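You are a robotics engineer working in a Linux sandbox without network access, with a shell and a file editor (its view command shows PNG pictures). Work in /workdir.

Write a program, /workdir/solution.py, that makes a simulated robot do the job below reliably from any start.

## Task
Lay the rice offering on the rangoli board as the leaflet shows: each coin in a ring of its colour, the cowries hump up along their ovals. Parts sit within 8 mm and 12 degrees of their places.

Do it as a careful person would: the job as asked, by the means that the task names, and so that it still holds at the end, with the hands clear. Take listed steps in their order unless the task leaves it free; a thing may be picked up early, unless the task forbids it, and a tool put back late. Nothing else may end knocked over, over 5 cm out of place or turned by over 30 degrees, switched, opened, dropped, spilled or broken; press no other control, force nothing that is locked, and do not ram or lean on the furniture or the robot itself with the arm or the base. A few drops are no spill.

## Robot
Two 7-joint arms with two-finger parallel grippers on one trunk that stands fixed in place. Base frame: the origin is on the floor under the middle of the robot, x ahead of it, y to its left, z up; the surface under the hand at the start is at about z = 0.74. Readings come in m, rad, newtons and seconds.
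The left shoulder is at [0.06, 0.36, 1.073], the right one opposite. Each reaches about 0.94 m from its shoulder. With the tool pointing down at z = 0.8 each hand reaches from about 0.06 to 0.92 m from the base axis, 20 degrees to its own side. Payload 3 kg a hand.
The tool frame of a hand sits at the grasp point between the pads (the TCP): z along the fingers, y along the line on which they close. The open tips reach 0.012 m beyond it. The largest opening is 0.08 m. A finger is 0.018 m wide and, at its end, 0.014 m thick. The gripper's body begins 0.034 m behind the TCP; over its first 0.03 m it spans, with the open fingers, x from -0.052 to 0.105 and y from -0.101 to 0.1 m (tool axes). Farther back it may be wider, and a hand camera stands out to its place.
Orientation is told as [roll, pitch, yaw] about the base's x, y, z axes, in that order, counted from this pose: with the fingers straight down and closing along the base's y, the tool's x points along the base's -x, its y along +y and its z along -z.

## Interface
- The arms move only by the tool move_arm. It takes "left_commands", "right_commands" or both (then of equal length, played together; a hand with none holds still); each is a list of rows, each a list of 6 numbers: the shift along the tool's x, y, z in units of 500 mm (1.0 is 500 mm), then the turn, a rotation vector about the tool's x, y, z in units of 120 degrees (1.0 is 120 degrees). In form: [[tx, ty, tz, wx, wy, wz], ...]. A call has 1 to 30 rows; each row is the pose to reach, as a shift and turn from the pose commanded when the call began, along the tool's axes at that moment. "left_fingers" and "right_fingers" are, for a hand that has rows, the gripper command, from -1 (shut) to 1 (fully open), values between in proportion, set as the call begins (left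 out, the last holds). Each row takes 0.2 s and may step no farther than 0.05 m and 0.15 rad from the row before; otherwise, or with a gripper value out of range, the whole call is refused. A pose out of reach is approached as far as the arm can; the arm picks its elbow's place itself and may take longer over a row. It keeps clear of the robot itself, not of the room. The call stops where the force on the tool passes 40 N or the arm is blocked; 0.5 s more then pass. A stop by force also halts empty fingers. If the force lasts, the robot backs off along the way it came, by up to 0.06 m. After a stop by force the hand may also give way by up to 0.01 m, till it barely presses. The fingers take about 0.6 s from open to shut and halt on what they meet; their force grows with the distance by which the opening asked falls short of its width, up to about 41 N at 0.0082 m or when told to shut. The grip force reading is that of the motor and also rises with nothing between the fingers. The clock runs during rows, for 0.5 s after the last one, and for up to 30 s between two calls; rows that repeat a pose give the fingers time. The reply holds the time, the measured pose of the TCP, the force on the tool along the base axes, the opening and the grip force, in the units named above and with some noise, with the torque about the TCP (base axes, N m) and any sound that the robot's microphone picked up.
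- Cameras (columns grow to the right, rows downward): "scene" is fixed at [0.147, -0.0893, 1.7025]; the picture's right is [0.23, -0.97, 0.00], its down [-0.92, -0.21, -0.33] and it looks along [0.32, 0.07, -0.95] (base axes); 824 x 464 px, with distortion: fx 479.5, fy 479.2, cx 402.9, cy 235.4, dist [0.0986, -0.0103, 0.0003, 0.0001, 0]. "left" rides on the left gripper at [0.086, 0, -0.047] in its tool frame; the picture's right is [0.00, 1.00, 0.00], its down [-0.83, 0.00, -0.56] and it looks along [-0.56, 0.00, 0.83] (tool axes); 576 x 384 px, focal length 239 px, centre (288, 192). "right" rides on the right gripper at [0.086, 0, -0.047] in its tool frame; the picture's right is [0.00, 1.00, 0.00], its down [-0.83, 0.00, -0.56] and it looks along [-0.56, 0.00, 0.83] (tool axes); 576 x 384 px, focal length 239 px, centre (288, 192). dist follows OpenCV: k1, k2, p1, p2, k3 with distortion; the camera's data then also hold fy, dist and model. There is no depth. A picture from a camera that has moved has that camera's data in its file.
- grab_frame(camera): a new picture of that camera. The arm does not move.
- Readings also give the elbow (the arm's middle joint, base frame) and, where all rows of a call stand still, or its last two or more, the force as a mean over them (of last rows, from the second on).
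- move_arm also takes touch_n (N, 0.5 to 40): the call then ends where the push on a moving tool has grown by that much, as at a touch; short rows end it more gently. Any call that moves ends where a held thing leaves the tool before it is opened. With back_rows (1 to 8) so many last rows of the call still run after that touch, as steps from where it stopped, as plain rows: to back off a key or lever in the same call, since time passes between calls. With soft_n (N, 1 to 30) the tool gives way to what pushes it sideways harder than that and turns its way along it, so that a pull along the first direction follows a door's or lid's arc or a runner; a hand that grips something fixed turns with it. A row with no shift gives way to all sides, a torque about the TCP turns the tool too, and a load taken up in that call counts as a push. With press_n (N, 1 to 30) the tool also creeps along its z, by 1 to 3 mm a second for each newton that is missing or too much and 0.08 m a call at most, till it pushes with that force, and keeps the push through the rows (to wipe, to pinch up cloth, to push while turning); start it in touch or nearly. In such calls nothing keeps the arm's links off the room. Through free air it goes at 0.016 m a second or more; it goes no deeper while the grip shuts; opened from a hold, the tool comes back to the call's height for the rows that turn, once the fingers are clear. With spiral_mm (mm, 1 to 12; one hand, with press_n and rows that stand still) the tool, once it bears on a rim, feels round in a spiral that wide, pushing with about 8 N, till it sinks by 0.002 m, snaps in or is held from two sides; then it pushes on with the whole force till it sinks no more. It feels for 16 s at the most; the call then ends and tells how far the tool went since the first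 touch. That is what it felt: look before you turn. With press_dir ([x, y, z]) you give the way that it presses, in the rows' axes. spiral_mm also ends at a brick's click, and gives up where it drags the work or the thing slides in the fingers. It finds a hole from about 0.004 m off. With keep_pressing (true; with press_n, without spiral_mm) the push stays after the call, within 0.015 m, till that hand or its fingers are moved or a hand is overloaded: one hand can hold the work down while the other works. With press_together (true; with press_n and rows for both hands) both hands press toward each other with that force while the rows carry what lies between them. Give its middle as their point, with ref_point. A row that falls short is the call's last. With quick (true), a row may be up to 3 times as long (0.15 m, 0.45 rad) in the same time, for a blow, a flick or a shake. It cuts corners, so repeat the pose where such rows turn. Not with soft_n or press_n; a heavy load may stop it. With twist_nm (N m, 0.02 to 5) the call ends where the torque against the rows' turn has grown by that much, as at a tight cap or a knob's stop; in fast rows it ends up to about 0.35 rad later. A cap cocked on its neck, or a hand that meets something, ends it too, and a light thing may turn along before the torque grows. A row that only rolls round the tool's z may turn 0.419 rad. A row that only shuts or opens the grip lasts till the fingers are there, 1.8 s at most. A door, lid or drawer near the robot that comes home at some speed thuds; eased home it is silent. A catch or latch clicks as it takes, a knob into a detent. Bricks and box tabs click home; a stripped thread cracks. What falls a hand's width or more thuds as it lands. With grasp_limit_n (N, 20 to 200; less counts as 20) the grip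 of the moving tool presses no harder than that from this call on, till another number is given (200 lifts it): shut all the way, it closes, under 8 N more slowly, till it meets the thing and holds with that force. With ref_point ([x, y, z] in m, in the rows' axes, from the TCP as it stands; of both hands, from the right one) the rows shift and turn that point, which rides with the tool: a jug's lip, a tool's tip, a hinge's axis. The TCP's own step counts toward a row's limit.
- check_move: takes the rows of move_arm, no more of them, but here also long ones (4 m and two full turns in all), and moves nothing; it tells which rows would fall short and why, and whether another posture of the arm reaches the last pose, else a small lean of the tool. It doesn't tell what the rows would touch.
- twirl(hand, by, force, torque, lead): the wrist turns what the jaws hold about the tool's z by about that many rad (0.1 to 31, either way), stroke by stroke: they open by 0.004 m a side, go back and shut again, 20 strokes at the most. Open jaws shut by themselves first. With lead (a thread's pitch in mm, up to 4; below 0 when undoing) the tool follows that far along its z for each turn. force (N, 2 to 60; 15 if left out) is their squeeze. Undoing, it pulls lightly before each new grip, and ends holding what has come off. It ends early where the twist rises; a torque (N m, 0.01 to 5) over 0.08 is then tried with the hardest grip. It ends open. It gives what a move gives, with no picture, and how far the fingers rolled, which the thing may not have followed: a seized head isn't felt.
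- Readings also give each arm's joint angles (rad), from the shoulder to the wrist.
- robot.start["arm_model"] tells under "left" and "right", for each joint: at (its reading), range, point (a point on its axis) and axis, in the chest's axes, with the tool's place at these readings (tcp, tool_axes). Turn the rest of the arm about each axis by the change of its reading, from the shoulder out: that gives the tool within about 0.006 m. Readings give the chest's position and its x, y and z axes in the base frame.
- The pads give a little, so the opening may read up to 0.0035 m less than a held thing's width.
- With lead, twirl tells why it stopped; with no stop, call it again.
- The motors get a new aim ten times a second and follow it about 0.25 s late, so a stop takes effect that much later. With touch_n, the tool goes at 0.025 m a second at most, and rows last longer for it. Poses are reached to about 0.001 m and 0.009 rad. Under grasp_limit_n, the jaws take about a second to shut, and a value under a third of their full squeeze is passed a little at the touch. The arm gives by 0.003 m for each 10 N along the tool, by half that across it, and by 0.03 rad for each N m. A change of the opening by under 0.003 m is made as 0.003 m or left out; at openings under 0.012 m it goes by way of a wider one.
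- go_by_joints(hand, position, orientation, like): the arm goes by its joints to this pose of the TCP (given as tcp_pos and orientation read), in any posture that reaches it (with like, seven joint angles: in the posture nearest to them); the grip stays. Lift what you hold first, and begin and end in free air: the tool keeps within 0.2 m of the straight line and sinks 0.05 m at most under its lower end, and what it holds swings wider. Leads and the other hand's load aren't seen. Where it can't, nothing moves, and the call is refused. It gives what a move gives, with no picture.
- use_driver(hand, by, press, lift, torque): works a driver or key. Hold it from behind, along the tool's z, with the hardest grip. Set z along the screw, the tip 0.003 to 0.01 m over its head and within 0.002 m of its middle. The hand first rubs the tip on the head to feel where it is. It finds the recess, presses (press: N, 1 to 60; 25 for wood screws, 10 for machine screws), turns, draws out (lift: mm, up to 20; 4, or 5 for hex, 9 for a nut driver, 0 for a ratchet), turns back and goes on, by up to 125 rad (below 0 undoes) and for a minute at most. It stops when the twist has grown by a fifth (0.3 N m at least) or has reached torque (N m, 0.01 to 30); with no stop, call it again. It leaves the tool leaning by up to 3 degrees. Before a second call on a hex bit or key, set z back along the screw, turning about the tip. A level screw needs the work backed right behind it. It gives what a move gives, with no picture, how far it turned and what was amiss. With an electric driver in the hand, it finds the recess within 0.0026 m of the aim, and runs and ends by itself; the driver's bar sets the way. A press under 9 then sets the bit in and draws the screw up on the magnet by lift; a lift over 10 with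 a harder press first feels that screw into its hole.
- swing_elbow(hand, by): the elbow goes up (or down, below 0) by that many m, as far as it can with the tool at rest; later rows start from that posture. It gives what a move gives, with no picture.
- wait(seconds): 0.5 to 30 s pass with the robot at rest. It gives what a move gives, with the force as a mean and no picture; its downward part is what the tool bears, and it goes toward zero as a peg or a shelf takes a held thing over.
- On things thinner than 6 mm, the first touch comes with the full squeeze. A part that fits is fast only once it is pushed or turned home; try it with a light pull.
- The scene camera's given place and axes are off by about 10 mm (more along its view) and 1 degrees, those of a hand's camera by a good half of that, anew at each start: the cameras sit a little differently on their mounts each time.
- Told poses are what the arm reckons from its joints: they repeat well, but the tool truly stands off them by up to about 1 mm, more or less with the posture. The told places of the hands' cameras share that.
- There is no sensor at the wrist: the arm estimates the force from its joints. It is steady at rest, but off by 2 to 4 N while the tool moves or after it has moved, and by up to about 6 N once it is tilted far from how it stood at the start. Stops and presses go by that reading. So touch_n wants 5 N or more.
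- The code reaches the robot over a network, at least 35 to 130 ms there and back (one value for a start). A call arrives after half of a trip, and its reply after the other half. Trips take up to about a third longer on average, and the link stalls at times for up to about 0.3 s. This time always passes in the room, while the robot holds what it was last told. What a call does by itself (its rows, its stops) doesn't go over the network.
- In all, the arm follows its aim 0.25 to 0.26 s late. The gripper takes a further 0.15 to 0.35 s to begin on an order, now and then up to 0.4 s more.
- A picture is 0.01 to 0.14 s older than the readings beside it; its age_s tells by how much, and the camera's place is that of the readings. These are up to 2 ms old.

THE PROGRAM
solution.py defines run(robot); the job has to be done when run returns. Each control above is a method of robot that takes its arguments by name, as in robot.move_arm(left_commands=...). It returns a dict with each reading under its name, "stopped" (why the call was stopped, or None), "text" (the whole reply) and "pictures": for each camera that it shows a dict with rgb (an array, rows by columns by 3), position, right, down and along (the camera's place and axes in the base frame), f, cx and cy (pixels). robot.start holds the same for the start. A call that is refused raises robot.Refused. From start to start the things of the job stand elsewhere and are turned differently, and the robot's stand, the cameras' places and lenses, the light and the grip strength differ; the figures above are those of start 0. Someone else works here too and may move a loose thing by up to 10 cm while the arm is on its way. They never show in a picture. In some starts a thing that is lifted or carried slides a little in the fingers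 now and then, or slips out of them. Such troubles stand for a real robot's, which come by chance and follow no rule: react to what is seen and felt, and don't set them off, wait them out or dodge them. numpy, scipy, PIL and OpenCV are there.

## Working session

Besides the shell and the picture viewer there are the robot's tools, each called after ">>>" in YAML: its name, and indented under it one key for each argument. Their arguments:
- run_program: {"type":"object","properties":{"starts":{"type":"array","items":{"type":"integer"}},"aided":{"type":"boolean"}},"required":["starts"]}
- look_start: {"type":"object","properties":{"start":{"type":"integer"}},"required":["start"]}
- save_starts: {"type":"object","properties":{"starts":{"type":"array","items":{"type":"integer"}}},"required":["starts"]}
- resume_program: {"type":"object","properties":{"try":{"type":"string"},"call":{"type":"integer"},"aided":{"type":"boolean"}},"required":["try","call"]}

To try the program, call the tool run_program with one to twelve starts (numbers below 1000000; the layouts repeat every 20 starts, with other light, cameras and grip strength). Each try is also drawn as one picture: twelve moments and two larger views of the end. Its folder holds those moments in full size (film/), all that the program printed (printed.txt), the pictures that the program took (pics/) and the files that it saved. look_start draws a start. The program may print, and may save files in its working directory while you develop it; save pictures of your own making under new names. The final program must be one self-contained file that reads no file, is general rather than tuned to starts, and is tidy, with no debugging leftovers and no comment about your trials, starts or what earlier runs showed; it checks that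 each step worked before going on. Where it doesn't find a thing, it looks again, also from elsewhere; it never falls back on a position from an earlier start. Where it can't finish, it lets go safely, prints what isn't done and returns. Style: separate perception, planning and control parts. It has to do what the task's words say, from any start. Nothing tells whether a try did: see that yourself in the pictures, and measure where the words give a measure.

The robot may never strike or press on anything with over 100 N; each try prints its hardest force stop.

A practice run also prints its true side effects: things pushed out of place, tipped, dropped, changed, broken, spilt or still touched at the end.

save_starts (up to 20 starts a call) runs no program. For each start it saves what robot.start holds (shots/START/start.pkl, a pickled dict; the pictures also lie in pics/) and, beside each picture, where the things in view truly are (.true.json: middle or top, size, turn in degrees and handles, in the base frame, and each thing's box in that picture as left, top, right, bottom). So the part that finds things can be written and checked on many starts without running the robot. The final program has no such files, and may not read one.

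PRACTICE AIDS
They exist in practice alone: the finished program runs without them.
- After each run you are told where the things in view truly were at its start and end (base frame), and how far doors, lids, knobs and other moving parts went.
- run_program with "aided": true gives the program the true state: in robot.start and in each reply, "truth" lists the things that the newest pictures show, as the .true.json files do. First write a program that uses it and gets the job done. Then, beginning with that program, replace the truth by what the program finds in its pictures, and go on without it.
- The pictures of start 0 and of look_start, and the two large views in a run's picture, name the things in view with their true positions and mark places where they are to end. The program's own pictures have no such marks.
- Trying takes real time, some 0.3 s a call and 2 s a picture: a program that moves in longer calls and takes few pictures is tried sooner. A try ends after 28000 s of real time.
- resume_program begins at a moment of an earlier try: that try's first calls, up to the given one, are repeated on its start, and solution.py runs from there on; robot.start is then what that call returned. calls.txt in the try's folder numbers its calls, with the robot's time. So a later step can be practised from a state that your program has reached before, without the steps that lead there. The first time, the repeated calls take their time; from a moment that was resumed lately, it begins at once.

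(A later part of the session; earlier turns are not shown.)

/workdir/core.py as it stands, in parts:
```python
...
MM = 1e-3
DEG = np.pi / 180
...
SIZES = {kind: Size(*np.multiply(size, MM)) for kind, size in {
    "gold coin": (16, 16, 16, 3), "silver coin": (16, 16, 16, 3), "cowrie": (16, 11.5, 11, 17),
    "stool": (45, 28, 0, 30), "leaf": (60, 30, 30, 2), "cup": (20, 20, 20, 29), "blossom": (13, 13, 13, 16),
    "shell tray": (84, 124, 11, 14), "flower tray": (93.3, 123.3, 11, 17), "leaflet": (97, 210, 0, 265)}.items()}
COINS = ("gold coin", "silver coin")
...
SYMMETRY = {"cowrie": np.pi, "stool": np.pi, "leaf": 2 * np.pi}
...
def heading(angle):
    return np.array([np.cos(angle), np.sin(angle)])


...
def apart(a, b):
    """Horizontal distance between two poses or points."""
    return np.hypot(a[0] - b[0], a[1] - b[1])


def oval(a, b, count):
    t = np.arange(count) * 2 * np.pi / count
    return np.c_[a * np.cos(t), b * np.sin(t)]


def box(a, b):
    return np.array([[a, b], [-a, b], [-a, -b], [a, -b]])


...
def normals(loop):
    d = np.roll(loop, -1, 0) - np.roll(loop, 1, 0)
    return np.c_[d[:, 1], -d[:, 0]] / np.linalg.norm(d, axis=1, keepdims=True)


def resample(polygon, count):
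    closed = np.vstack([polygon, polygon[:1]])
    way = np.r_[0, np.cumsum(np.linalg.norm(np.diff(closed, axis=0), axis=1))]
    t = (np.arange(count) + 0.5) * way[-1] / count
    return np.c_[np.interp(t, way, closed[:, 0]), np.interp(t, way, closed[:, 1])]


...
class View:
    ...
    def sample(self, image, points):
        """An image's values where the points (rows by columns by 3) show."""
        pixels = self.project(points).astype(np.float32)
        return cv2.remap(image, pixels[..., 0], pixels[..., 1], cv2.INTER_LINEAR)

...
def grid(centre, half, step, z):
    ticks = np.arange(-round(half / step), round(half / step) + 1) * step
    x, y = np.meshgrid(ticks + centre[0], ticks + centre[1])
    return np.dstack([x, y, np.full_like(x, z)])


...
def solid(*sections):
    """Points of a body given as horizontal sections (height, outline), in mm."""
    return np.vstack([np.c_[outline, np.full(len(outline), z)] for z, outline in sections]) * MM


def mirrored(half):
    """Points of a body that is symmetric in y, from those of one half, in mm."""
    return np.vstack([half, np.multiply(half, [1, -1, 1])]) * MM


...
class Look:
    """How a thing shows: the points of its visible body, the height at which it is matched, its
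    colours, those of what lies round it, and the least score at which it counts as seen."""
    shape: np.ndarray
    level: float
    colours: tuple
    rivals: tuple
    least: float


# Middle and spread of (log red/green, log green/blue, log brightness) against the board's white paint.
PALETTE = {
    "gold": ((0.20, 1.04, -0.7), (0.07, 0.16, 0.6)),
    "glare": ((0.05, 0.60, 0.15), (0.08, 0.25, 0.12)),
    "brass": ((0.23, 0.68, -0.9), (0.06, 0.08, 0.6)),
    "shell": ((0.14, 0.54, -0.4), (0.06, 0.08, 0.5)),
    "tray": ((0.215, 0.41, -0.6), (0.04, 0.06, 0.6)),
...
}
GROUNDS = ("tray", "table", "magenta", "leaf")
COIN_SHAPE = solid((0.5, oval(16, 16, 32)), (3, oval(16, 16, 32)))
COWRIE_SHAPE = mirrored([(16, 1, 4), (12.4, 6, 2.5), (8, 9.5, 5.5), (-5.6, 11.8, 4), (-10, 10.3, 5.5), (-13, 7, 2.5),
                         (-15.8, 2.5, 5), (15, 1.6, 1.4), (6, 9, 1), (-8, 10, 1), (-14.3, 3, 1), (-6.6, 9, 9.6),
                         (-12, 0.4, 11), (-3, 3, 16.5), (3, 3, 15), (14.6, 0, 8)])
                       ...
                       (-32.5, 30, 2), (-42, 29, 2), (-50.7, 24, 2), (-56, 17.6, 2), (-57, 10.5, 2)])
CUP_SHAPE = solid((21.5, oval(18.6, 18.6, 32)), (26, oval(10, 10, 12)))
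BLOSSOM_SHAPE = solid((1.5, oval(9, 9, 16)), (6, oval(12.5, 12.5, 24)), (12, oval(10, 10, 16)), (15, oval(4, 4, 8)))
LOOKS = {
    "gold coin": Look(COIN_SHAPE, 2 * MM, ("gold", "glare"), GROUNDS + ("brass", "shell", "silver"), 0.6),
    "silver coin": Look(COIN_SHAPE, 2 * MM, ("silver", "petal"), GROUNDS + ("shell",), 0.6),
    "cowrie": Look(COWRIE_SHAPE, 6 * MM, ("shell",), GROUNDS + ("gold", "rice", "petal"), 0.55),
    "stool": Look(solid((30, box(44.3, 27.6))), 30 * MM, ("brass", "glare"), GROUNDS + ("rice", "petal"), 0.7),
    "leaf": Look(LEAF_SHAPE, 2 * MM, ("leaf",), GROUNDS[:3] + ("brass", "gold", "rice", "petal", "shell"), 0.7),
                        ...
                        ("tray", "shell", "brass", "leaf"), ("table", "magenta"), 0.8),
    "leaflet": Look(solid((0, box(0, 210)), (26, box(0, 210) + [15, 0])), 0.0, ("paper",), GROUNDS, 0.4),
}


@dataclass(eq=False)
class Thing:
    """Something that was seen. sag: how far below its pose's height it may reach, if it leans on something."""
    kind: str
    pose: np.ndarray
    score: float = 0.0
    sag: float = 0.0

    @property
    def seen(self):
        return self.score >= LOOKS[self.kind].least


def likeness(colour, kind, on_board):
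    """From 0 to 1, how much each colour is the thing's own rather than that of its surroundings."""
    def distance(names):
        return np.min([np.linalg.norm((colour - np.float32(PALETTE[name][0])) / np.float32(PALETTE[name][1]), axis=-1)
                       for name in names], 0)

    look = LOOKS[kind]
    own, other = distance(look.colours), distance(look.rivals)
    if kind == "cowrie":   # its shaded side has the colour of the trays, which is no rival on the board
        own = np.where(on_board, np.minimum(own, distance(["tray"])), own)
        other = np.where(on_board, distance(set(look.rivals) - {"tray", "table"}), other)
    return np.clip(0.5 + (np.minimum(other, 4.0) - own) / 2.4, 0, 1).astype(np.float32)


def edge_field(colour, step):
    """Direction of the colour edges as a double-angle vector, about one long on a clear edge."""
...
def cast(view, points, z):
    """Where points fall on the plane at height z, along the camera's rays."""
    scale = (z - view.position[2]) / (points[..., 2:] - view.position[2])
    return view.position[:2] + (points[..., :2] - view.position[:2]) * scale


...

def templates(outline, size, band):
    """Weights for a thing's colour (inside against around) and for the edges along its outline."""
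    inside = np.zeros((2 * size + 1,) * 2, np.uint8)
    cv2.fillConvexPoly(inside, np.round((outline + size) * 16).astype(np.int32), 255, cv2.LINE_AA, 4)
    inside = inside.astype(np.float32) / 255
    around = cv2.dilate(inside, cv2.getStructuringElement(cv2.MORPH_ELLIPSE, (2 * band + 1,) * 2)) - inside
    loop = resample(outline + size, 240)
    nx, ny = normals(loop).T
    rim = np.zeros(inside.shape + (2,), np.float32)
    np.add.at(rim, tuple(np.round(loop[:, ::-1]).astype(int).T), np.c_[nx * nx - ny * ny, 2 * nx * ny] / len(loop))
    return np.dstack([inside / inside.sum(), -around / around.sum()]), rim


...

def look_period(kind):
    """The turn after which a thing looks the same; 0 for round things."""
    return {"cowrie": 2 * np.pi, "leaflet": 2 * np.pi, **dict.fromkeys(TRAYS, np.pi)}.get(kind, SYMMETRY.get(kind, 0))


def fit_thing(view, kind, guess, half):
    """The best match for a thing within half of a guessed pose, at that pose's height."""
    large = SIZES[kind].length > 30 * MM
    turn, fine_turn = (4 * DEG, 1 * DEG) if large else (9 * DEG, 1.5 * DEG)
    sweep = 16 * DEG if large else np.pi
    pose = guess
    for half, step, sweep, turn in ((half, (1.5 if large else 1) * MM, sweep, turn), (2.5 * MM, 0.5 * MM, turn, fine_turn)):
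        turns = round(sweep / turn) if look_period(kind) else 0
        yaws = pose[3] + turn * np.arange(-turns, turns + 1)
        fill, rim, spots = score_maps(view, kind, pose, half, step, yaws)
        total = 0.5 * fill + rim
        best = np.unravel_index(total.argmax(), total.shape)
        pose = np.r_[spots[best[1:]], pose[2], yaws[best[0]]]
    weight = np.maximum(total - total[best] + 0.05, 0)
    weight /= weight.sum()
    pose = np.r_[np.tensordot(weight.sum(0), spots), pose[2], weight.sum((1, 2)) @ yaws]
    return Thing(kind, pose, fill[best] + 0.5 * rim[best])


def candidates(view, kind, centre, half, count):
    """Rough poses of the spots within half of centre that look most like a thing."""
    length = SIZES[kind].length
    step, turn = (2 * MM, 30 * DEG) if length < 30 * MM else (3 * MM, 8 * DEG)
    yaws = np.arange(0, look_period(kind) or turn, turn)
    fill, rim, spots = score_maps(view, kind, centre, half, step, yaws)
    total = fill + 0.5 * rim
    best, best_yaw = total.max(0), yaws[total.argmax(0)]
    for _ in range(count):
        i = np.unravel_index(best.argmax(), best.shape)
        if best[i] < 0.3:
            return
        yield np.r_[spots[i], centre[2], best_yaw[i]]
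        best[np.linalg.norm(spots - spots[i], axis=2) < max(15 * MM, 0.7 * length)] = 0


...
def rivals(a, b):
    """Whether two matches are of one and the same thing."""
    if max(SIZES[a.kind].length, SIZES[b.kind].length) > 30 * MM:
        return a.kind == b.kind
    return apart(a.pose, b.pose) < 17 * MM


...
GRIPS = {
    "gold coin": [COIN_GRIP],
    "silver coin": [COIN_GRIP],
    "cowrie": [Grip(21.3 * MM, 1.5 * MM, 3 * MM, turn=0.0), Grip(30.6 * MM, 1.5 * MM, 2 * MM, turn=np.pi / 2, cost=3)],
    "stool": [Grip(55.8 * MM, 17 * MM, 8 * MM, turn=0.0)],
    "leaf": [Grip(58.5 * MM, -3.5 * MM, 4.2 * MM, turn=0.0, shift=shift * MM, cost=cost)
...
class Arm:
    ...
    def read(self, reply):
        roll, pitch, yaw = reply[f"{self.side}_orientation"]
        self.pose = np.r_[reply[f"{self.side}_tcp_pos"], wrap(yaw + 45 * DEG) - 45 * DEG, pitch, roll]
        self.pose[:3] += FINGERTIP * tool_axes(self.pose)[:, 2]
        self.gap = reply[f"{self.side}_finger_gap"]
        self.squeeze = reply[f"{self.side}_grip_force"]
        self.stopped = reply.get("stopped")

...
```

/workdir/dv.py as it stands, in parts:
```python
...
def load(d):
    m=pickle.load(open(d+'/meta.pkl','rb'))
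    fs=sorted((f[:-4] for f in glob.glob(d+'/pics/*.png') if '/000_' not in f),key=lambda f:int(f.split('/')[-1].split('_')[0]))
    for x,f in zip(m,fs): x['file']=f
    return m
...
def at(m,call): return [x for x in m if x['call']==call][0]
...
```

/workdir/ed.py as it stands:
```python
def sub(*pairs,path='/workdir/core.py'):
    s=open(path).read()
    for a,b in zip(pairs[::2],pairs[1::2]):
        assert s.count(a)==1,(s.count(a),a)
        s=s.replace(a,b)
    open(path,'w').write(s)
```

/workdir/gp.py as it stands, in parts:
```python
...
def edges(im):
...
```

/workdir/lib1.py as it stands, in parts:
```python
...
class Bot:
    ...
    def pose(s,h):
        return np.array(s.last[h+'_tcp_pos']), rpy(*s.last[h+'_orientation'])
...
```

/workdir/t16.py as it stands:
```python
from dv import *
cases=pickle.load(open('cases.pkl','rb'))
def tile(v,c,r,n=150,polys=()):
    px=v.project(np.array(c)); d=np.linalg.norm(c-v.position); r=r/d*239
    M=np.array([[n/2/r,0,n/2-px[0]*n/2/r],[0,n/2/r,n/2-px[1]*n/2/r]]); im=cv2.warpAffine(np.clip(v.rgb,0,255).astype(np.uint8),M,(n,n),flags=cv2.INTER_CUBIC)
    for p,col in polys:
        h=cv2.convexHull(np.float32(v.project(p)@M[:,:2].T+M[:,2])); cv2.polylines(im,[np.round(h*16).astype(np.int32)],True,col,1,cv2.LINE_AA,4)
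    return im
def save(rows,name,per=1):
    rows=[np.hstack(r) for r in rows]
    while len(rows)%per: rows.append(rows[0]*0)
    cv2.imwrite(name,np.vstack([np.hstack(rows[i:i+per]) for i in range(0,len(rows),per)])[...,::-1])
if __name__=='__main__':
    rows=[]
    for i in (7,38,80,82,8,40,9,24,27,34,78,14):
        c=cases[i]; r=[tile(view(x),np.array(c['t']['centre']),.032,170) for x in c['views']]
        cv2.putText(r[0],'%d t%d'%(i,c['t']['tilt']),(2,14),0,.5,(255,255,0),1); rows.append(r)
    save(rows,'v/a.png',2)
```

```bash
cd /workdir && cp core.py v/core_023.py && cat > e5.py <<'E'
from ed import sub
sub('''    """How a thing shows: the points of its visible body, the height at which it is matched, its
    colours, those of what lies round it, and the least score at which it counts as seen."""
    shape: np.ndarray
    level: float
    colours: tuple
    rivals: tuple
    least: float
''','''    """How a thing shows: the points of its visible body, the height at which it is matched, its
    colours, those of what lies round it, and the least score at which it counts as seen.
    face: the points of a pale top or underside, which tells which way up it lies."""
    shape: np.ndarray
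    level: float
    colours: tuple
    rivals: tuple
    least: float
    face: np.ndarray = None
''')
sub('''    "shell": ((0.14''','''    "bronze": ((0.50, 1.08, -1.4), (0.13, 0.16, 0.5)),
    "cream": ((0.115, 0.32, -0.2), (0.035, 0.06, 0.4)),
    "shell": ((0.14''')
sub('''GROUNDS = (''','''PALE = ("rice", "silver")
GROUNDS = (''')
sub('''("paper",), GROUNDS, 0.4),
}
''','''("paper",), GROUNDS, 0.4),
}
# How the parts show in any attitude, when their sides and undersides may be in view.
TUMBLED = {
    **{kind: replace(LOOKS[kind], least=0.5) for kind in COINS + ("leaf",)},
    "cowrie": Look(COWRIE_SHAPE, 8 * MM, ("shell", "cream"), GROUNDS + ("petal",), 0.5, solid((0, oval(14, 9, 16)))),
    "stool": Look(solid((26, box(44.3, 27.6)), (30, box(44.3, 27.6))), 30 * MM, ("brass", "glare"), GROUNDS + PALE, 0.5),
    "cup": Look(solid((0, oval(12, 12, 24)), (9, oval(19, 19, 32)), (22, oval(20, 20, 32)), (27, oval(9, 9, 12))),
                15 * MM, ("brass", "bronze", "glare"), GROUNDS + ("petal",), 0.5, CUP_SHAPE),
    "blossom": Look(BLOSSOM_SHAPE, 8 * MM, ("petal",), GROUNDS + ("brass",), 0.5,
                    solid((0, oval(5, 5, 8)), (4, oval(12.5, 12.5, 24)))),
}
''')
sub('''def likeness(colour, kind, on_board):
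    """From 0 to 1, how much each colour is the thing's own rather than that of its surroundings."""
    def distance(names):
        return np.min([np.linalg.norm((colour - np.float32(PALETTE[name][0])) / np.float32(PALETTE[name][1]), axis=-1)
                       for name in names], 0)

    look = LOOKS[kind]
    own, other = distance(look.colours), distance(look.rivals)
    if kind == "cowrie":   # its shaded side has the colour of the trays, which is no rival on the board
        own = np.where(on_board, np.minimum(own, distance(["tray"])), own)
        other = np.where(on_board, distance(set(look.rivals) - {"tray", "table"}), other)
    return np.clip(0.5 + (np.minimum(other, 4.0) - own) / 2.4, 0, 1).astype(np.float32)
''','''def likeness(colour, names, rival_names):
    """From 0 to 1, how much each colour is one of those named rather than one of their rivals."""
    own, other = (np.min([np.linalg.norm((colour - middle) / spread, axis=-1)
                          for middle, spread in np.float32([PALETTE[name] for name in group])], 0)
                  for group in (names, rival_names))
    return np.clip(0.5 + (np.minimum(other, 4.0) - own) / 2.4, 0, 1).astype(np.float32)
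''')
s=open('core.py').read()
a=s.index('def templates('); b=s.index('def look_period(')
s=s[:a]+'''def evidence(view, kind, look, ground, step):
    """What a view shows on a grid: the thing's colours (for inside, around and its face), and the edges."""
    colour = view.sample(view.colour, ground)
    known = np.float32(cv2.erode(view.sample(view.clear, ground), np.ones((5, 5))) > 0.99)
    colours = look.colours + PALE * (look.face is not None)
    like = likeness(colour, colours, look.rivals)
    if kind == "cowrie":   # its shaded side has the colour of the trays, which is no rival on the board
        shaded = likeness(colour, colours + ("tray",), set(look.rivals) - {"tray", "table"})
        like = np.where(view.sample(view.on_board, ground) > 0.5, shaded, like)
    like = 0.3 + (like - 0.3) * known
    paint = view.sample(view.paint, ground) * (kind in COINS)   # a ring has the colour of its coin
    layers = [np.minimum(like, 1 - 0.4 * paint), like * (1 - paint)]
    if look.face is not None:
        layers.append((likeness(colour, PALE, look.colours + look.rivals) - 0.5) * known)
    return np.dstack(layers), edge_field(colour, step) * (known * (1 - paint))[..., None]


def filled(outline, size):
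    image = np.zeros((2 * size + 1,) * 2, np.uint8)
    cv2.fillConvexPoly(image, np.round((outline + size) * 16).astype(np.int32), 255, cv2.LINE_AA, 4)
    return image.astype(np.float32) / 255


def templates(outline, face, size, band):
    """Weights for the layers of evidence and for the edges along a thing's outline."""
    inside = filled(outline, size)
    around = cv2.dilate(inside, cv2.getStructuringElement(cv2.MORPH_ELLIPSE, (2 * band + 1,) * 2)) - inside
    loop = resample(outline + size, 240)
    nx, ny = normals(loop).T
    rim = np.zeros(inside.shape + (2,), np.float32)
    np.add.at(rim, tuple(np.round(loop[:, ::-1]).astype(int).T), np.c_[nx * nx - ny * ny, 2 * nx * ny] / len(loop))
    pale = 0 * inside if face is None else filled(face, size)
    return np.dstack([inside / inside.sum(), -around / around.sum(), pale / inside.sum()]), rim


def score_maps(view, kind, look, centre, half, step, attitudes):
    """Agreement in colour and in outline for every attitude and every spot within half of centre; the spots.
    Centre and spots are those of the point at which the thing is matched."""
    def outline_of(points, attitude):
        shadow = cast(view, (points - [0, 0, look.level]) @ attitude.T + centre, centre[2]) - centre[:2]
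        return cv2.convexHull(np.float32(shadow / step))[:, 0]

    def face_of(attitude):
        if look.face is not None and (look.face[0, 2] - look.level) * (attitude[:, 2] @ (view.position - centre)) > 0:
            return outline_of(look.face, attitude)
        return None

    outlines = [outline_of(look.shape, attitude) for attitude in attitudes]
    band = max(3, round(3 * MM / step))
    size = int(max(np.abs(outline).max() for outline in outlines)) + band + 2
    ground = grid(centre, (round(half / step) + size) * step, step, centre[2])
    images = evidence(view, kind, look, ground, step)
    maps = np.array([[cv2.matchTemplate(image, weights[..., :image.shape[2]], cv2.TM_CCORR)
                      for image, weights in zip(images, templates(outline, face_of(attitude), size, band))]
                     for outline, attitude in zip(outlines, attitudes)])
    return maps[:, 0], maps[:, 1], ground[size:-size, size:-size, :2]


def upright_maps(view, kind, look, pose, half, step, yaws):
    attitudes = Rotation.from_rotvec(np.outer(yaws, [0, 0, 1])).as_matrix()
    return score_maps(view, kind, look, pose[:3] + [0, 0, look.level], half, step, attitudes)


'''+s[b:]
s=s.replace("score_maps(view, kind, pose, half, step, yaws)","upright_maps(view, kind, LOOKS[kind], pose, half, step, yaws)")
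s=s.replace("fill, rim, spots = score_maps(view, kind, centre, half, step, yaws)","fill, rim, spots = upright_maps(view, kind, look or LOOKS[kind], centre, half, step, yaws)")
s=s.replace("def candidates(view, kind, centre, half, count):","def candidates(view, kind, centre, half, count, look=None):")
open('core.py','w').write(s)
E
python e5.py && cat > p4.py <<'E'
from core import *
def tilts(most, spacing):
    """Rotation vectors about level axes, spread evenly up to an angle."""
    return np.vstack([np.c_[oval(angle, angle, n), np.zeros(n)] for angle in np.arange(0, most + DEG, spacing)
                      for n in [max(1, round(2 * np.pi * np.sin(angle) / spacing))]])
def best_attitude(views, kind, centre, half, rise, step, attitudes):
    look = TUMBLED[kind]
    spots = grid(centre, half, step, 0)
    heights = centre[2] + np.arange(-round(rise / step), round(rise / step) + 1) * step
    points = spots + heights[:, None, None, None] * [0, 0, 1]
    total = 0
    for view in views:
        seen_at = (cast(view, points, centre[2]) - centre[:2]) / step
        reach = np.ceil(np.abs(seen_at).max())
        fill, rim, _ = score_maps(view, kind, look, centre, reach * step, step, attitudes.as_matrix())
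        column, row = np.moveaxis(np.round(seen_at + reach).astype(int), -1, 0)
        total = total + (fill + RW * rim)[:, row, column] / len(views)
    best = np.unravel_index(total.argmax(), total.shape)
    return total[best], points[best[1:]], attitudes[best[0]]
RW=1.0
def fit_tumbled(views, kind, guess):
    large = SIZES[kind].length > 30 * MM
    look=TUMBLED[kind]
    yaws = guess[3] + (np.arange(-2, 3) * 8 * DEG if large else np.arange(12 if kind in SYMMETRY else 1) * 30 * DEG)
    most, turn = (30 * DEG, 15 * DEG) if large else (75*DEG,15*DEG) if kind in COINS else (np.pi, 30 * DEG)
    attitudes = Rotation.concatenate([Rotation.from_rotvec(tilts(most, turn)) * Rotation.from_rotvec([0, 0, yaw]) for yaw in yaws])
    score, centre, attitude = best_attitude(views, kind, guess[:3] + [0, 0, look.level], 18 * MM, 15 * MM, 1.5 * MM, attitudes)
    steps = np.array([s for s in itertools.product((0, -1, 1), repeat=3) if kind in SYMMETRY or not s[2]])
    for _ in range(7):
        turn *= 0.65
        score, centre, attitude = best_attitude(views, kind, centre, 2.1 * MM, 2.1 * MM, 0.7 * MM, attitude * Rotation.from_rotvec(steps * turn))
    return score, centre, attitude
E
cat > t18.py <<'E'
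from t16 import *; import p4,time,sys
from multiprocessing import Pool
def one(i):
    c=cases[i]; t=c['t']; k=t['kind']; V=[view(x) for x in c['views']]; rng=np.random.default_rng(i); t0=time.process_time()
    g=np.r_[np.array(t['centre'])+rng.uniform(-.007,.007,3)-[0,0,SIZES[k].height/2],t['yaw']*DEG+.1]
    s,ce,R=p4.fit_tumbled(V,k,g); L=TUMBLED[k]; tilt=np.arccos(R.as_matrix()[2,2])/DEG
    mid=ce+R.apply([0,0,SIZES[k].height/2-L.level]); e=(mid-t['centre'])*1e3
    polys=[(R.apply(p-[0,0,L.level])+ce,col) for p,col in ((L.shape,(0,255,255)),(L.face,(0,0,255))) if p is not None]
    r=[tile(v,np.array(t['centre']),max(.028,SIZES[k].length*1.4),170,polys) for v in V]; cv2.putText(r[0],'%d t%d/%d'%(i,t['tilt'],tilt),(2,14),0,.5,(255,255,0),1)
    return i,'%d %s t%d/%.0f s%.2f e%s %.0fs'%(i,k[:4],t['tilt'],tilt,s,np.round(e).astype(int),time.process_time()-t0),r,(s,mid,R)
if __name__=='__main__':
    cv2.setNumThreads(1)
    I=[i for i,c in enumerate(cases) if c['views'] and (len(sys.argv)<2 or c['t']['kind'][:4] in sys.argv[1])]; I.sort(key=lambda i:cases[i]['t']['kind'])
    res=Pool(2).map(one,I); print(' | '.join(r[1] for r in res)); pickle.dump({r[0]:r[2:] for r in res},open('res18.pkl','wb'))
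E
time python t18.py
```

```text
8 blos t90/95 s1.45 e[1 1 1] 1s | 9 blos t180/171 s1.77 e[0 0 1] 1s | 24 blos t180/170 s1.69 e[0 1 1] 1s | 39 blos t180/158 s1.68 e[-1 -2 -3] 1s | 40 blos t90/56 s1.42 e[ 0 -1  4] 1s | 59 blos t180/157 s1.52 e[ 1 -1 -2] 1s | 82 blos t0/3 s1.39 e[-1 -1  1] 1s | 3 cowr t20/25 s1.41 e[-1  0  0] 7s | 4 cowr t28/29 s1.23 e[-1  0  1] 7s | 12 cowr t0/1 s1.39 e[ 0  0 -1] 7s | 14 cowr t38/163 s1.12 e[ -1 -21 -12] 7s | 18 cowr t20/17 s1.35 e[-1  1  0] 7s | 19 cowr t28/28 s1.35 e[-1  1  0] 7s | 20 cowr t26/22 s1.46 e[-1  0  0] 7s | 27 cowr t127/128 s1.67 e[-1  0  1] 7s | 28 cowr t0/3 s1.39 e[-1 -1  2] 7s | 34 cowr t122/122 s1.45 e[ 1 -1  2] 6s | 35 cowr t11/14 s1.43 e[ 1 -1  1] 7s | 46 cowr t0/4 s1.44 e[0 1 1] 6s | 52 cowr t26/27 s1.43 e[-1  0  1] 7s | 76 cowr t11/14 s1.57 e[0 1 1] 7s | 77 cowr t0/6 s1.56 e[2 0 2] 6s | 78 cowr t122/121 s1.59 e[0 1 2] 6s | 89 cowr t27/29 s1.52 e[0 0 0] 7s | 90 cowr t32/32 s1.52 e[0 0 1] 7s | 91 cowr t0/1 s1.61 e[1 0 0] 6s | 7 cup t23/17 s1.71 e[ 1  2 -1] 1s | 38 cup t84/92 s1.35 e[ 0  0 -1] 1s | 80 cup t0/4 s1.52 e[0 0 0] 1s | 30 gold t17/17 s1.69 e[ 1 -1  0] 1s | 41 gold t18/20 s1.62 e[ 0  0 -1] 1s | 48 gold t19/19 s1.58 e[-1  0  0] 1s | 68 gold t29/27 s1.26 e[ 0  0 -1] 1s | 69 gold t23/22 s1.59 e[-1  1  0] 1s | 75 gold t0/1 s1.69 e[1 0 2] 1s | 88 gold t30/28 s1.34 e[ 0 -1  0] 1s | 15 leaf t6/7 s1.57 e[1 0 2] 6s | 37 leaf t8/8 s1.57 e[1 2 2] 6s | 56 leaf t6/7 s1.54 e[1 2 3] 6s | 74 leaf t22/21 s1.49 e[-1  0  2] 6s | 93 leaf t2/2 s1.40 e[ 0 -2  3] 6s | 2 silv t32/35 s1.74 e[-2  0  1] 1s | 11 silv t28/29 s1.65 e[0 0 1] 1s | 17 silv t29/30 s1.86 e[0 0 0] 1s | 43 silv t16/18 s1.85 e[1 1 1] 1s | 50 silv t9/10 s1.90 e[-1  0  1] 1s | 51 silv t24/24 s1.89 e[-1  0  1] 1s | 61 silv t21/21 s1.90 e[ 0 -1  2] 1s | 5 stoo t17/18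 s1.17 e[1 0 1] 5s | 29 stoo t11/14 s1.30 e[0 1 2] 5s | 47 stoo t21/21 s1.58 e[-1 -1 -1] 6s | 87 stoo t12/13 s1.19 e[-1  0  0] 6s
real	1m53.264s
user	3m26.772s
sys	0m1.752s
```

```bash
cd /workdir && cat > t19.py <<'E'
from t16 import *; import sys
R=pickle.load(open('res18.pkl','rb')); save([R[int(i)][0] for i in sys.argv[1:]],'v/a.png',2)
E
python t19.py 7 38 80 82 8 40 39 59 14 5
```

```text
(no output)
```

View /workdir/v/a.png

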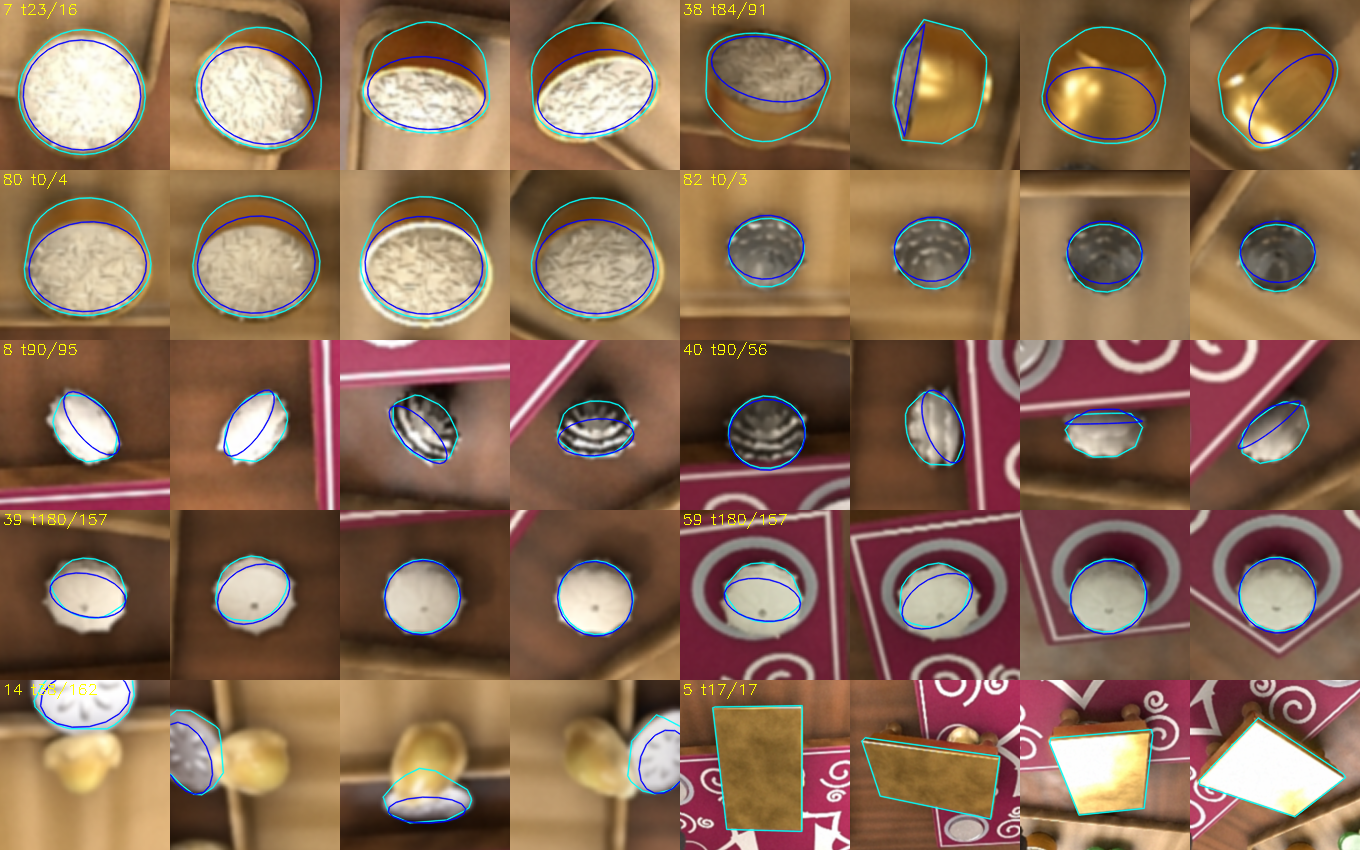

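```bash
cd /workdir && cat > e5.py <<'E'
from ed import sub
sub('''    face: the points of a pale top or underside, which tells which way up it lies."""''','''    face: the points of a top or underside in other colours, which tells which way up it lies."""''')
sub('''    face: np.ndarray = None
''','''    face: np.ndarray = None
    face_colours: tuple = ()
''')
sub('''PALE = ("rice", "silver")
''','')
sub('''    "shell": ((0.14''','''    "ivory": ((0.07, 0.15, -0.25), (0.03, 0.04, 0.35)),
    "shell": ((0.14''')
sub('''GROUNDS + ("petal",), 0.5, solid((0, oval(14, 9, 16)))),''','''GROUNDS + ("petal", "silver"), 0.5,
                   solid((0, oval(14, 9, 16))), ("ivory",)),''')
sub('''GROUNDS + PALE, 0.5)''','''GROUNDS + ("rice", "silver"), 0.5)''')
sub('''0.5, CUP_SHAPE),''','''0.5, CUP_SHAPE, ("rice",)),''')
sub('''(4, oval(12.5, 12.5, 24)))),''','''(4, oval(12.5, 12.5, 24))), ("silver",)),''')
sub('''look.colours + PALE * (look.face is not None)''','''look.colours + look.face_colours''')
sub('''likeness(colour, PALE, look''','''likeness(colour, look.face_colours, look''')
E
python e5.py; cat > t20.py <<'E'
from t16 import *; import p4,sys,core
from multiprocessing import Pool
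kind=sys.argv[1]; res=pickle.load(open('res18.pkl','rb'))
I=[i for i,c in enumerate(cases) if c['views'] and c['t']['kind']==kind]; V={i:[view(x) for x in cases[i]['views']] for i in I}
rnd=lambda *s: solid(*[(z,oval(r,r,24)) for z,r in s])
def look(p):
    if kind=='blossom': return replace(TUMBLED[kind],shape=rnd((p[0],p[1]),(p[2],p[3]),(p[4],p[5]),(p[6],p[7])),face=rnd((p[0],p[1]),(p[2],p[3])))
    return replace(TUMBLED[kind],shape=rnd((p[0],p[1]),(p[2],p[3]),(p[4],p[5]),(p[6],p[7])),face=rnd((p[4],p[5]-1.4),(p[6],p[7])))
def att(i,a):
    return Rotation.from_rotvec(np.r_[heading(a),0]*cases[i]['t']['tilt']*DEG)
def ev(arg):
    p,i=arg; L=core.TUMBLED[kind]=look(p); R=res[i][1][2].as_matrix()[:,2]; a0=np.arctan2(R[1],R[0])+np.pi/2
    return max(p4.best_attitude(V[i],kind,np.array(cases[i]['t']['centre'])+A.apply([0,0,L.level-SIZES[kind].height/2]),1.4*MM,.7*MM,.7*MM,Rotation.concatenate([A]))[0] for A in [att(i,a0+d*DEG) for d in ((-8,0,8) if 5<cases[i]['t']['tilt']<175 else (0,))])
if __name__=='__main__':
    cv2.setNumThreads(1); P=Pool(2); f=lambda p: np.mean(P.map(ev,[(p,i) for i in I]))
    p=np.array([0,3,6,13,11,11,15,4.] if kind=='blossom' else [0,12,9,18,22,20,27,9.]); best=f(p); print(best)
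    for step in (2,1,1,.5):
        for k in range(8):
            for s in (step,-step):
                q=p.copy(); q[k]+=s
                if q[k]>=-1 and (v:=f(q))>best: best,p=v,q; break
        print(step,round(best,3),p)
E
time python t20.py blossom; python t20.py cup
```

```text
1.597763
2 1.76 [ 0.  5.  4. 13. 13. 11. 17.  2.]
1 1.761 [ 0.  6.  4. 13. 13. 11. 17.  3.]
1 1.761 [ 0.  6.  4. 13. 13. 11. 17.  3.]
0.5 1.766 [ 0.5  6.5  4.  13.  12.5 11.5 17.   3. ]
1.4871264
2 1.564 [ 0. 14.  7. 18. 22. 20. 27. 11.]
1 1.582 [-1. 14.  6. 18. 22. 20. 27. 11.]
1 1.582 [-1. 14.  6. 18. 22. 20. 27. 11.]
0.5 1.583 [-1.  14.   6.5 18.  22.  19.5 27.  11. ]
real	0m6.562s
user	0m11.288s
sys	0m0.271s
```

```bash
cd /workdir && cat > e5.py <<'E'
from ed import sub
s=open('core.py').read()
a=s.index('    "cup": Look(solid((0, oval(12'); b=s.index('}',a)
s=s[:a]+'''    "cup": Look(turned((-0.5, 14), (6.5, 18), (22, 19.5), (27, 11)), 15 * MM, ("brass", "bronze", "glare"),
                GROUNDS + ("petal",), 0.5, turned((22, 18.3), (27, 11)), ("rice",)),
    "blossom": Look(turned((0, 6), (4, 13), (12.5, 11.3), (16.5, 3)), 8 * MM, ("petal",),
                    GROUNDS + ("brass",), 0.5, turned((0, 6), (4, 13)), ("silver",)),
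'''+s[b:]
open('core.py','w').write(s)
sub('''def mirrored(''','''def turned(*profile):
    """Points of a round body given by heights and radii, in mm."""
    return solid(*((z, oval(radius, radius, 32)) for z, radius in profile))


def mirrored(''')
sub('solid((0.5, oval(16, 16, 32)), (3, oval(16, 16, 32)))','turned((0.5, 16), (3, 16))')
sub('solid((21.5, oval(18.6, 18.6, 32)), (26, oval(10, 10, 12)))','turned((21.5, 18.6), (26, 10))')
sub('solid((1.5, oval(9, 9, 16)), (6, oval(12.5, 12.5, 24)), (12, oval(10, 10, 16)), (15, oval(4, 4, 8)))','turned((1.5, 9), (6, 12.5), (12, 10), (15, 4))')
E
python e5.py; python t18.py "blos cup cowr"; python t19.py 8 40 39 59 14 38
```

```text
8 blos t90/91 s1.56 e[1 0 1] 1s | 9 blos t180/176 s2.04 e[0 0 0] 1s | 24 blos t180/177 s2.11 e[ 0  0 -1] 1s | 39 blos t180/178 s2.15 e[-1  0 -1] 1s | 40 blos t90/89 s1.37 e[0 0 1] 1s | 59 blos t180/174 s1.76 e[1 1 1] 1s | 82 blos t0/14 s1.49 e[ 0 -1  1] 1s | 3 cowr t20/27 s1.41 e[-1  0  0] 6s | 4 cowr t28/27 s1.33 e[-1  0  1] 6s | 12 cowr t0/1 s1.45 e[ 0  0 -1] 6s | 14 cowr t38/34 s1.33 e[1 1 1] 6s | 18 cowr t20/17 s1.34 e[-1  1  0] 7s | 19 cowr t28/28 s1.32 e[-1  1  0] 6s | 20 cowr t26/22 s1.41 e[-1  0  0] 6s | 27 cowr t127/128 s1.68 e[-1  0  1] 6s | 28 cowr t0/3 s1.39 e[-1 -1  2] 7s | 34 cowr t122/119 s1.29 e[ 1 -1  2] 7s | 35 cowr t11/15 s1.45 e[ 1 -1  1] 7s | 46 cowr t0/4 s1.44 e[0 1 1] 7s | 52 cowr t26/27 s1.43 e[-1  0  1] 7s | 76 cowr t11/16 s1.62 e[0 1 1] 7s | 77 cowr t0/6 s1.54 e[2 0 2] 7s | 78 cowr t122/121 s1.57 e[0 1 2] 6s | 89 cowr t27/29 s1.52 e[0 0 0] 6s | 90 cowr t32/32 s1.50 e[0 0 1] 6s | 91 cowr t0/1 s1.61 e[1 0 0] 6s | 7 cup t23/26 s1.79 e[0 1 2] 1s | 38 cup t84/88 s1.47 e[0 0 1] 1s | 80 cup t0/4 s1.56 e[0 0 1] 1s
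```

View /workdir/v/a.png

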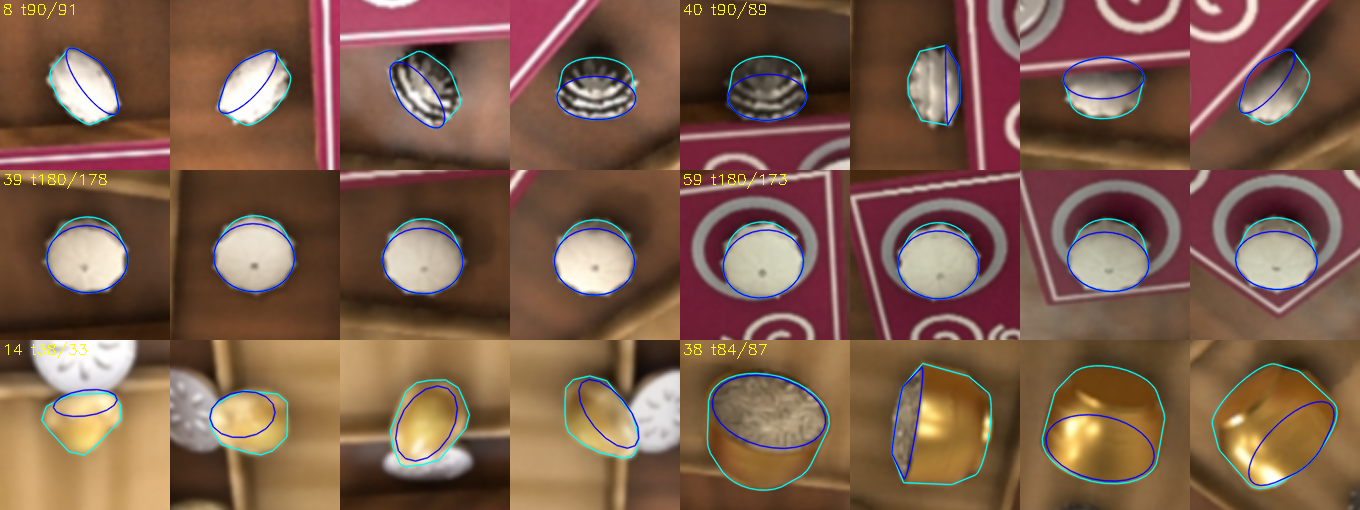

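```bash
cd /workdir && cat > t21.py <<'E'
from t16 import *; import p4,time,sys
from multiprocessing import Pool
K=['gold coin','silver coin','cowrie','cup','blossom']
def one(i):
    c=cases[i]; t=c['t']; k=t['kind']; V=[view(x) for x in c['views']]; rng=np.random.default_rng(i); out=[]
    ce=np.array(t['centre']); allT=[np.array(u['centre']) for x in c['views'] for u in x['truth'] if u['kind'] in K+['stool','leaf']]
    if k in K: out.append((k,[p4.fit_tumbled(V,q,np.r_[ce-[0,0,.006],0])[0] for q in K]))
    for _ in range(30):
        p=ce+np.r_[.055*heading(rng.uniform(0,7)),-.006]
        if k in K and min(apart(p,u) for u in allT)>.05: out.append(('none%d'%i,[p4.fit_tumbled(V,q,np.r_[p,0])[0] for q in K])); break
    return out
if __name__=='__main__':
    cv2.setNumThreads(1)
    res=sum(Pool(2).map(one,[i for i,c in enumerate(cases) if c['views']]),[])
    for k in K+['none']:
        S=np.array([s for q,s in res if q.startswith(k)]); print(k,len(S),'max',S.max(0).round(2),'min',S.min(0).round(2), 'margin',(S[:,[K.index(k)]]-S).min(0).round(2) if k in K else np.sort(S,0)[-4].round(2))
E
time python t21.py
```

```text
gold coin 7 max [1.71 1.13 0.61 0.95 0.67] min [1.26 0.79 0.44 0.73 0.47] margin [0.   0.22 0.65 0.44 0.69]
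silver coin 7 max [1.04 1.9  0.8  1.18 1.47] min [0.85 1.65 0.42 0.62 1.3 ] margin [0.79 0.   0.93 0.55 0.29]
cowrie 19 max [1.27 1.8  1.69 1.13 1.36] min [0.39 0.39 1.29 0.37 0.46] margin [ 0.15 -0.45  0.    0.37 -0.01]
cup 3 max [0.67 1.04 0.77 1.79 1.2 ] min [0.42 0.86 0.67 1.12 0.58] margin [0.45 0.25 0.4  0.   0.47]
blossom 7 max [0.52 1.25 0.55 1.14 2.12] min [0.41 0.9  0.34 0.32 1.38] margin [0.87 0.45 0.85 0.62 0.  ]
none 43 max [0.58 0.8  0.61 0.67 0.87] min [0.25 0.23 0.13 0.09 0.13] margin [0.52 0.61 0.52 0.44 0.47]
real	8m28.073s
user	15m49.098s
sys	0m6.053s
```

```bash
cd /workdir && cat >> p4.py <<'E'
def rough_attitudes(kind, yaw=None):
    large = SIZES[kind].length > 30 * MM
    yaws = np.arange(0, 2*np.pi if kind=='leaf' else np.pi, 10*DEG) if large else np.arange(6 if kind in SYMMETRY else 1) * 30 * DEG
    most, turn = (0 * DEG, 15 * DEG) if large else (60*DEG,30*DEG) if kind in COINS else (np.pi, 60*DEG if kind=='cowrie' else 45 * DEG)
    return Rotation.concatenate([Rotation.from_rotvec(tilts(most, turn)) * Rotation.from_rotvec([0, 0, yaw]) for yaw in yaws])
def strays(view, kind, centre, half, count):
    A=rough_attitudes(kind); look=TUMBLED[kind]
    fill, rim, spots = score_maps(view, kind, look, np.r_[centre[:2],centre[2]+look.level], half, 1.5*MM, A.as_matrix())
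    total = fill + W * rim
    best, which = total.max(0), total.argmax(0)
    for _ in range(count):
        i = np.unravel_index(best.argmax(), best.shape)
        yield best[i], np.r_[spots[i], centre[2]+look.level]
        best[np.linalg.norm(spots - spots[i], axis=2) < max(18 * MM, SIZES[kind].length)] = -1
W=1
E
cat > t22.py <<'E'
from t16 import *; import p4,time,sys
from multiprocessing import Pool
def one(i):
    c=cases[i]; t=c['t']; k=t['kind']; v=view(c['survey']); t0=time.process_time()
    centre=np.r_[v.position[:2]+[.05,0],c['survey']['board'][2]-.012]; out=[]
    P=[u for u in c['survey']['truth'] if u['kind'] in GRIPS]
    for s,p in p4.strays(v,k,centre,.2,10):
        d=[(np.linalg.norm(cast(v,np.array(u['centre'])+[0,0,.015*(u['kind']=='stool')],p[2])-p[:2]),u) for u in P]; dd,u=min(d,key=lambda x:x[0])
        out.append((s,'T' if u['centre']==t['centre'] and dd<.014 else 'o' if dd<.02+.04*(u['kind'] in('stool','leaf')) else 'j',p))
    T=[s for s,w,p in out if w=='T']; J=[(s,p) for s,w,p in out if w=='j']
    return '%d %s t%d %.2f j%.2f%s'%(i,k[:4],t['tilt'],max(T+[0]),J[0][0] if J else 0,' !%s'%np.round(J[0][1][:2]*1e3) if J and J[0][0]>max(T+[0]) else '')
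if __name__=='__main__':
    cv2.setNumThreads(1)
    I=[i for i,c in enumerate(cases) if c['t']['tilt']>8]; I.sort(key=lambda i:cases[i]['t']['kind'])
    print(' | '.join(Pool(2).map(one,I)))
E
time python t22.py
```

```text
8 blos t90 1.58 j0.93 | 9 blos t180 2.14 j0.94 | 24 blos t180 2.16 j0.93 | 39 blos t180 2.11 j1.15 | 40 blos t90 1.52 j1.14 | 59 blos t180 1.69 j1.10 | 3 cowr t20 1.28 j0.86 | 4 cowr t28 1.22 j0.71 | 14 cowr t38 1.13 j0.70 | 18 cowr t20 1.25 j0.99 | 19 cowr t28 1.17 j0.70 | 20 cowr t26 1.23 j1.03 | 27 cowr t127 1.42 j0.75 | 34 cowr t122 1.56 j0.82 | 35 cowr t11 1.17 j0.69 | 52 cowr t26 1.28 j0.68 | 76 cowr t11 1.39 j0.85 | 78 cowr t122 1.51 j0.70 | 89 cowr t27 1.30 j0.84 | 90 cowr t32 1.29 j0.71 | 7 cup t23 1.80 j1.02 | 38 cup t84 1.11 j0.67 | 30 gold t17 1.64 j0.75 | 41 gold t18 1.63 j0.75 | 48 gold t19 1.50 j0.75 | 68 gold t29 1.21 j0.75 | 69 gold t23 1.49 j0.72 | 88 gold t30 1.38 j0.74 | 74 leaf t22 1.00 j0.42 | 2 silv t32 1.63 j0.89 | 11 silv t28 1.49 j0.87 | 17 silv t29 1.74 j0.87 | 43 silv t16 1.66 j0.92 | 50 silv t9 1.73 j1.06 | 51 silv t24 1.74 j0.91 | 61 silv t21 1.71 j0.88 | 5 stoo t17 1.27 j0.64 | 29 stoo t11 1.42 j0.62 | 47 stoo t21 1.23 j0.55 | 87 stoo t12 1.25 j0.48
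real	0m15.866s
user	0m30.556s
sys	0m0.423s
```

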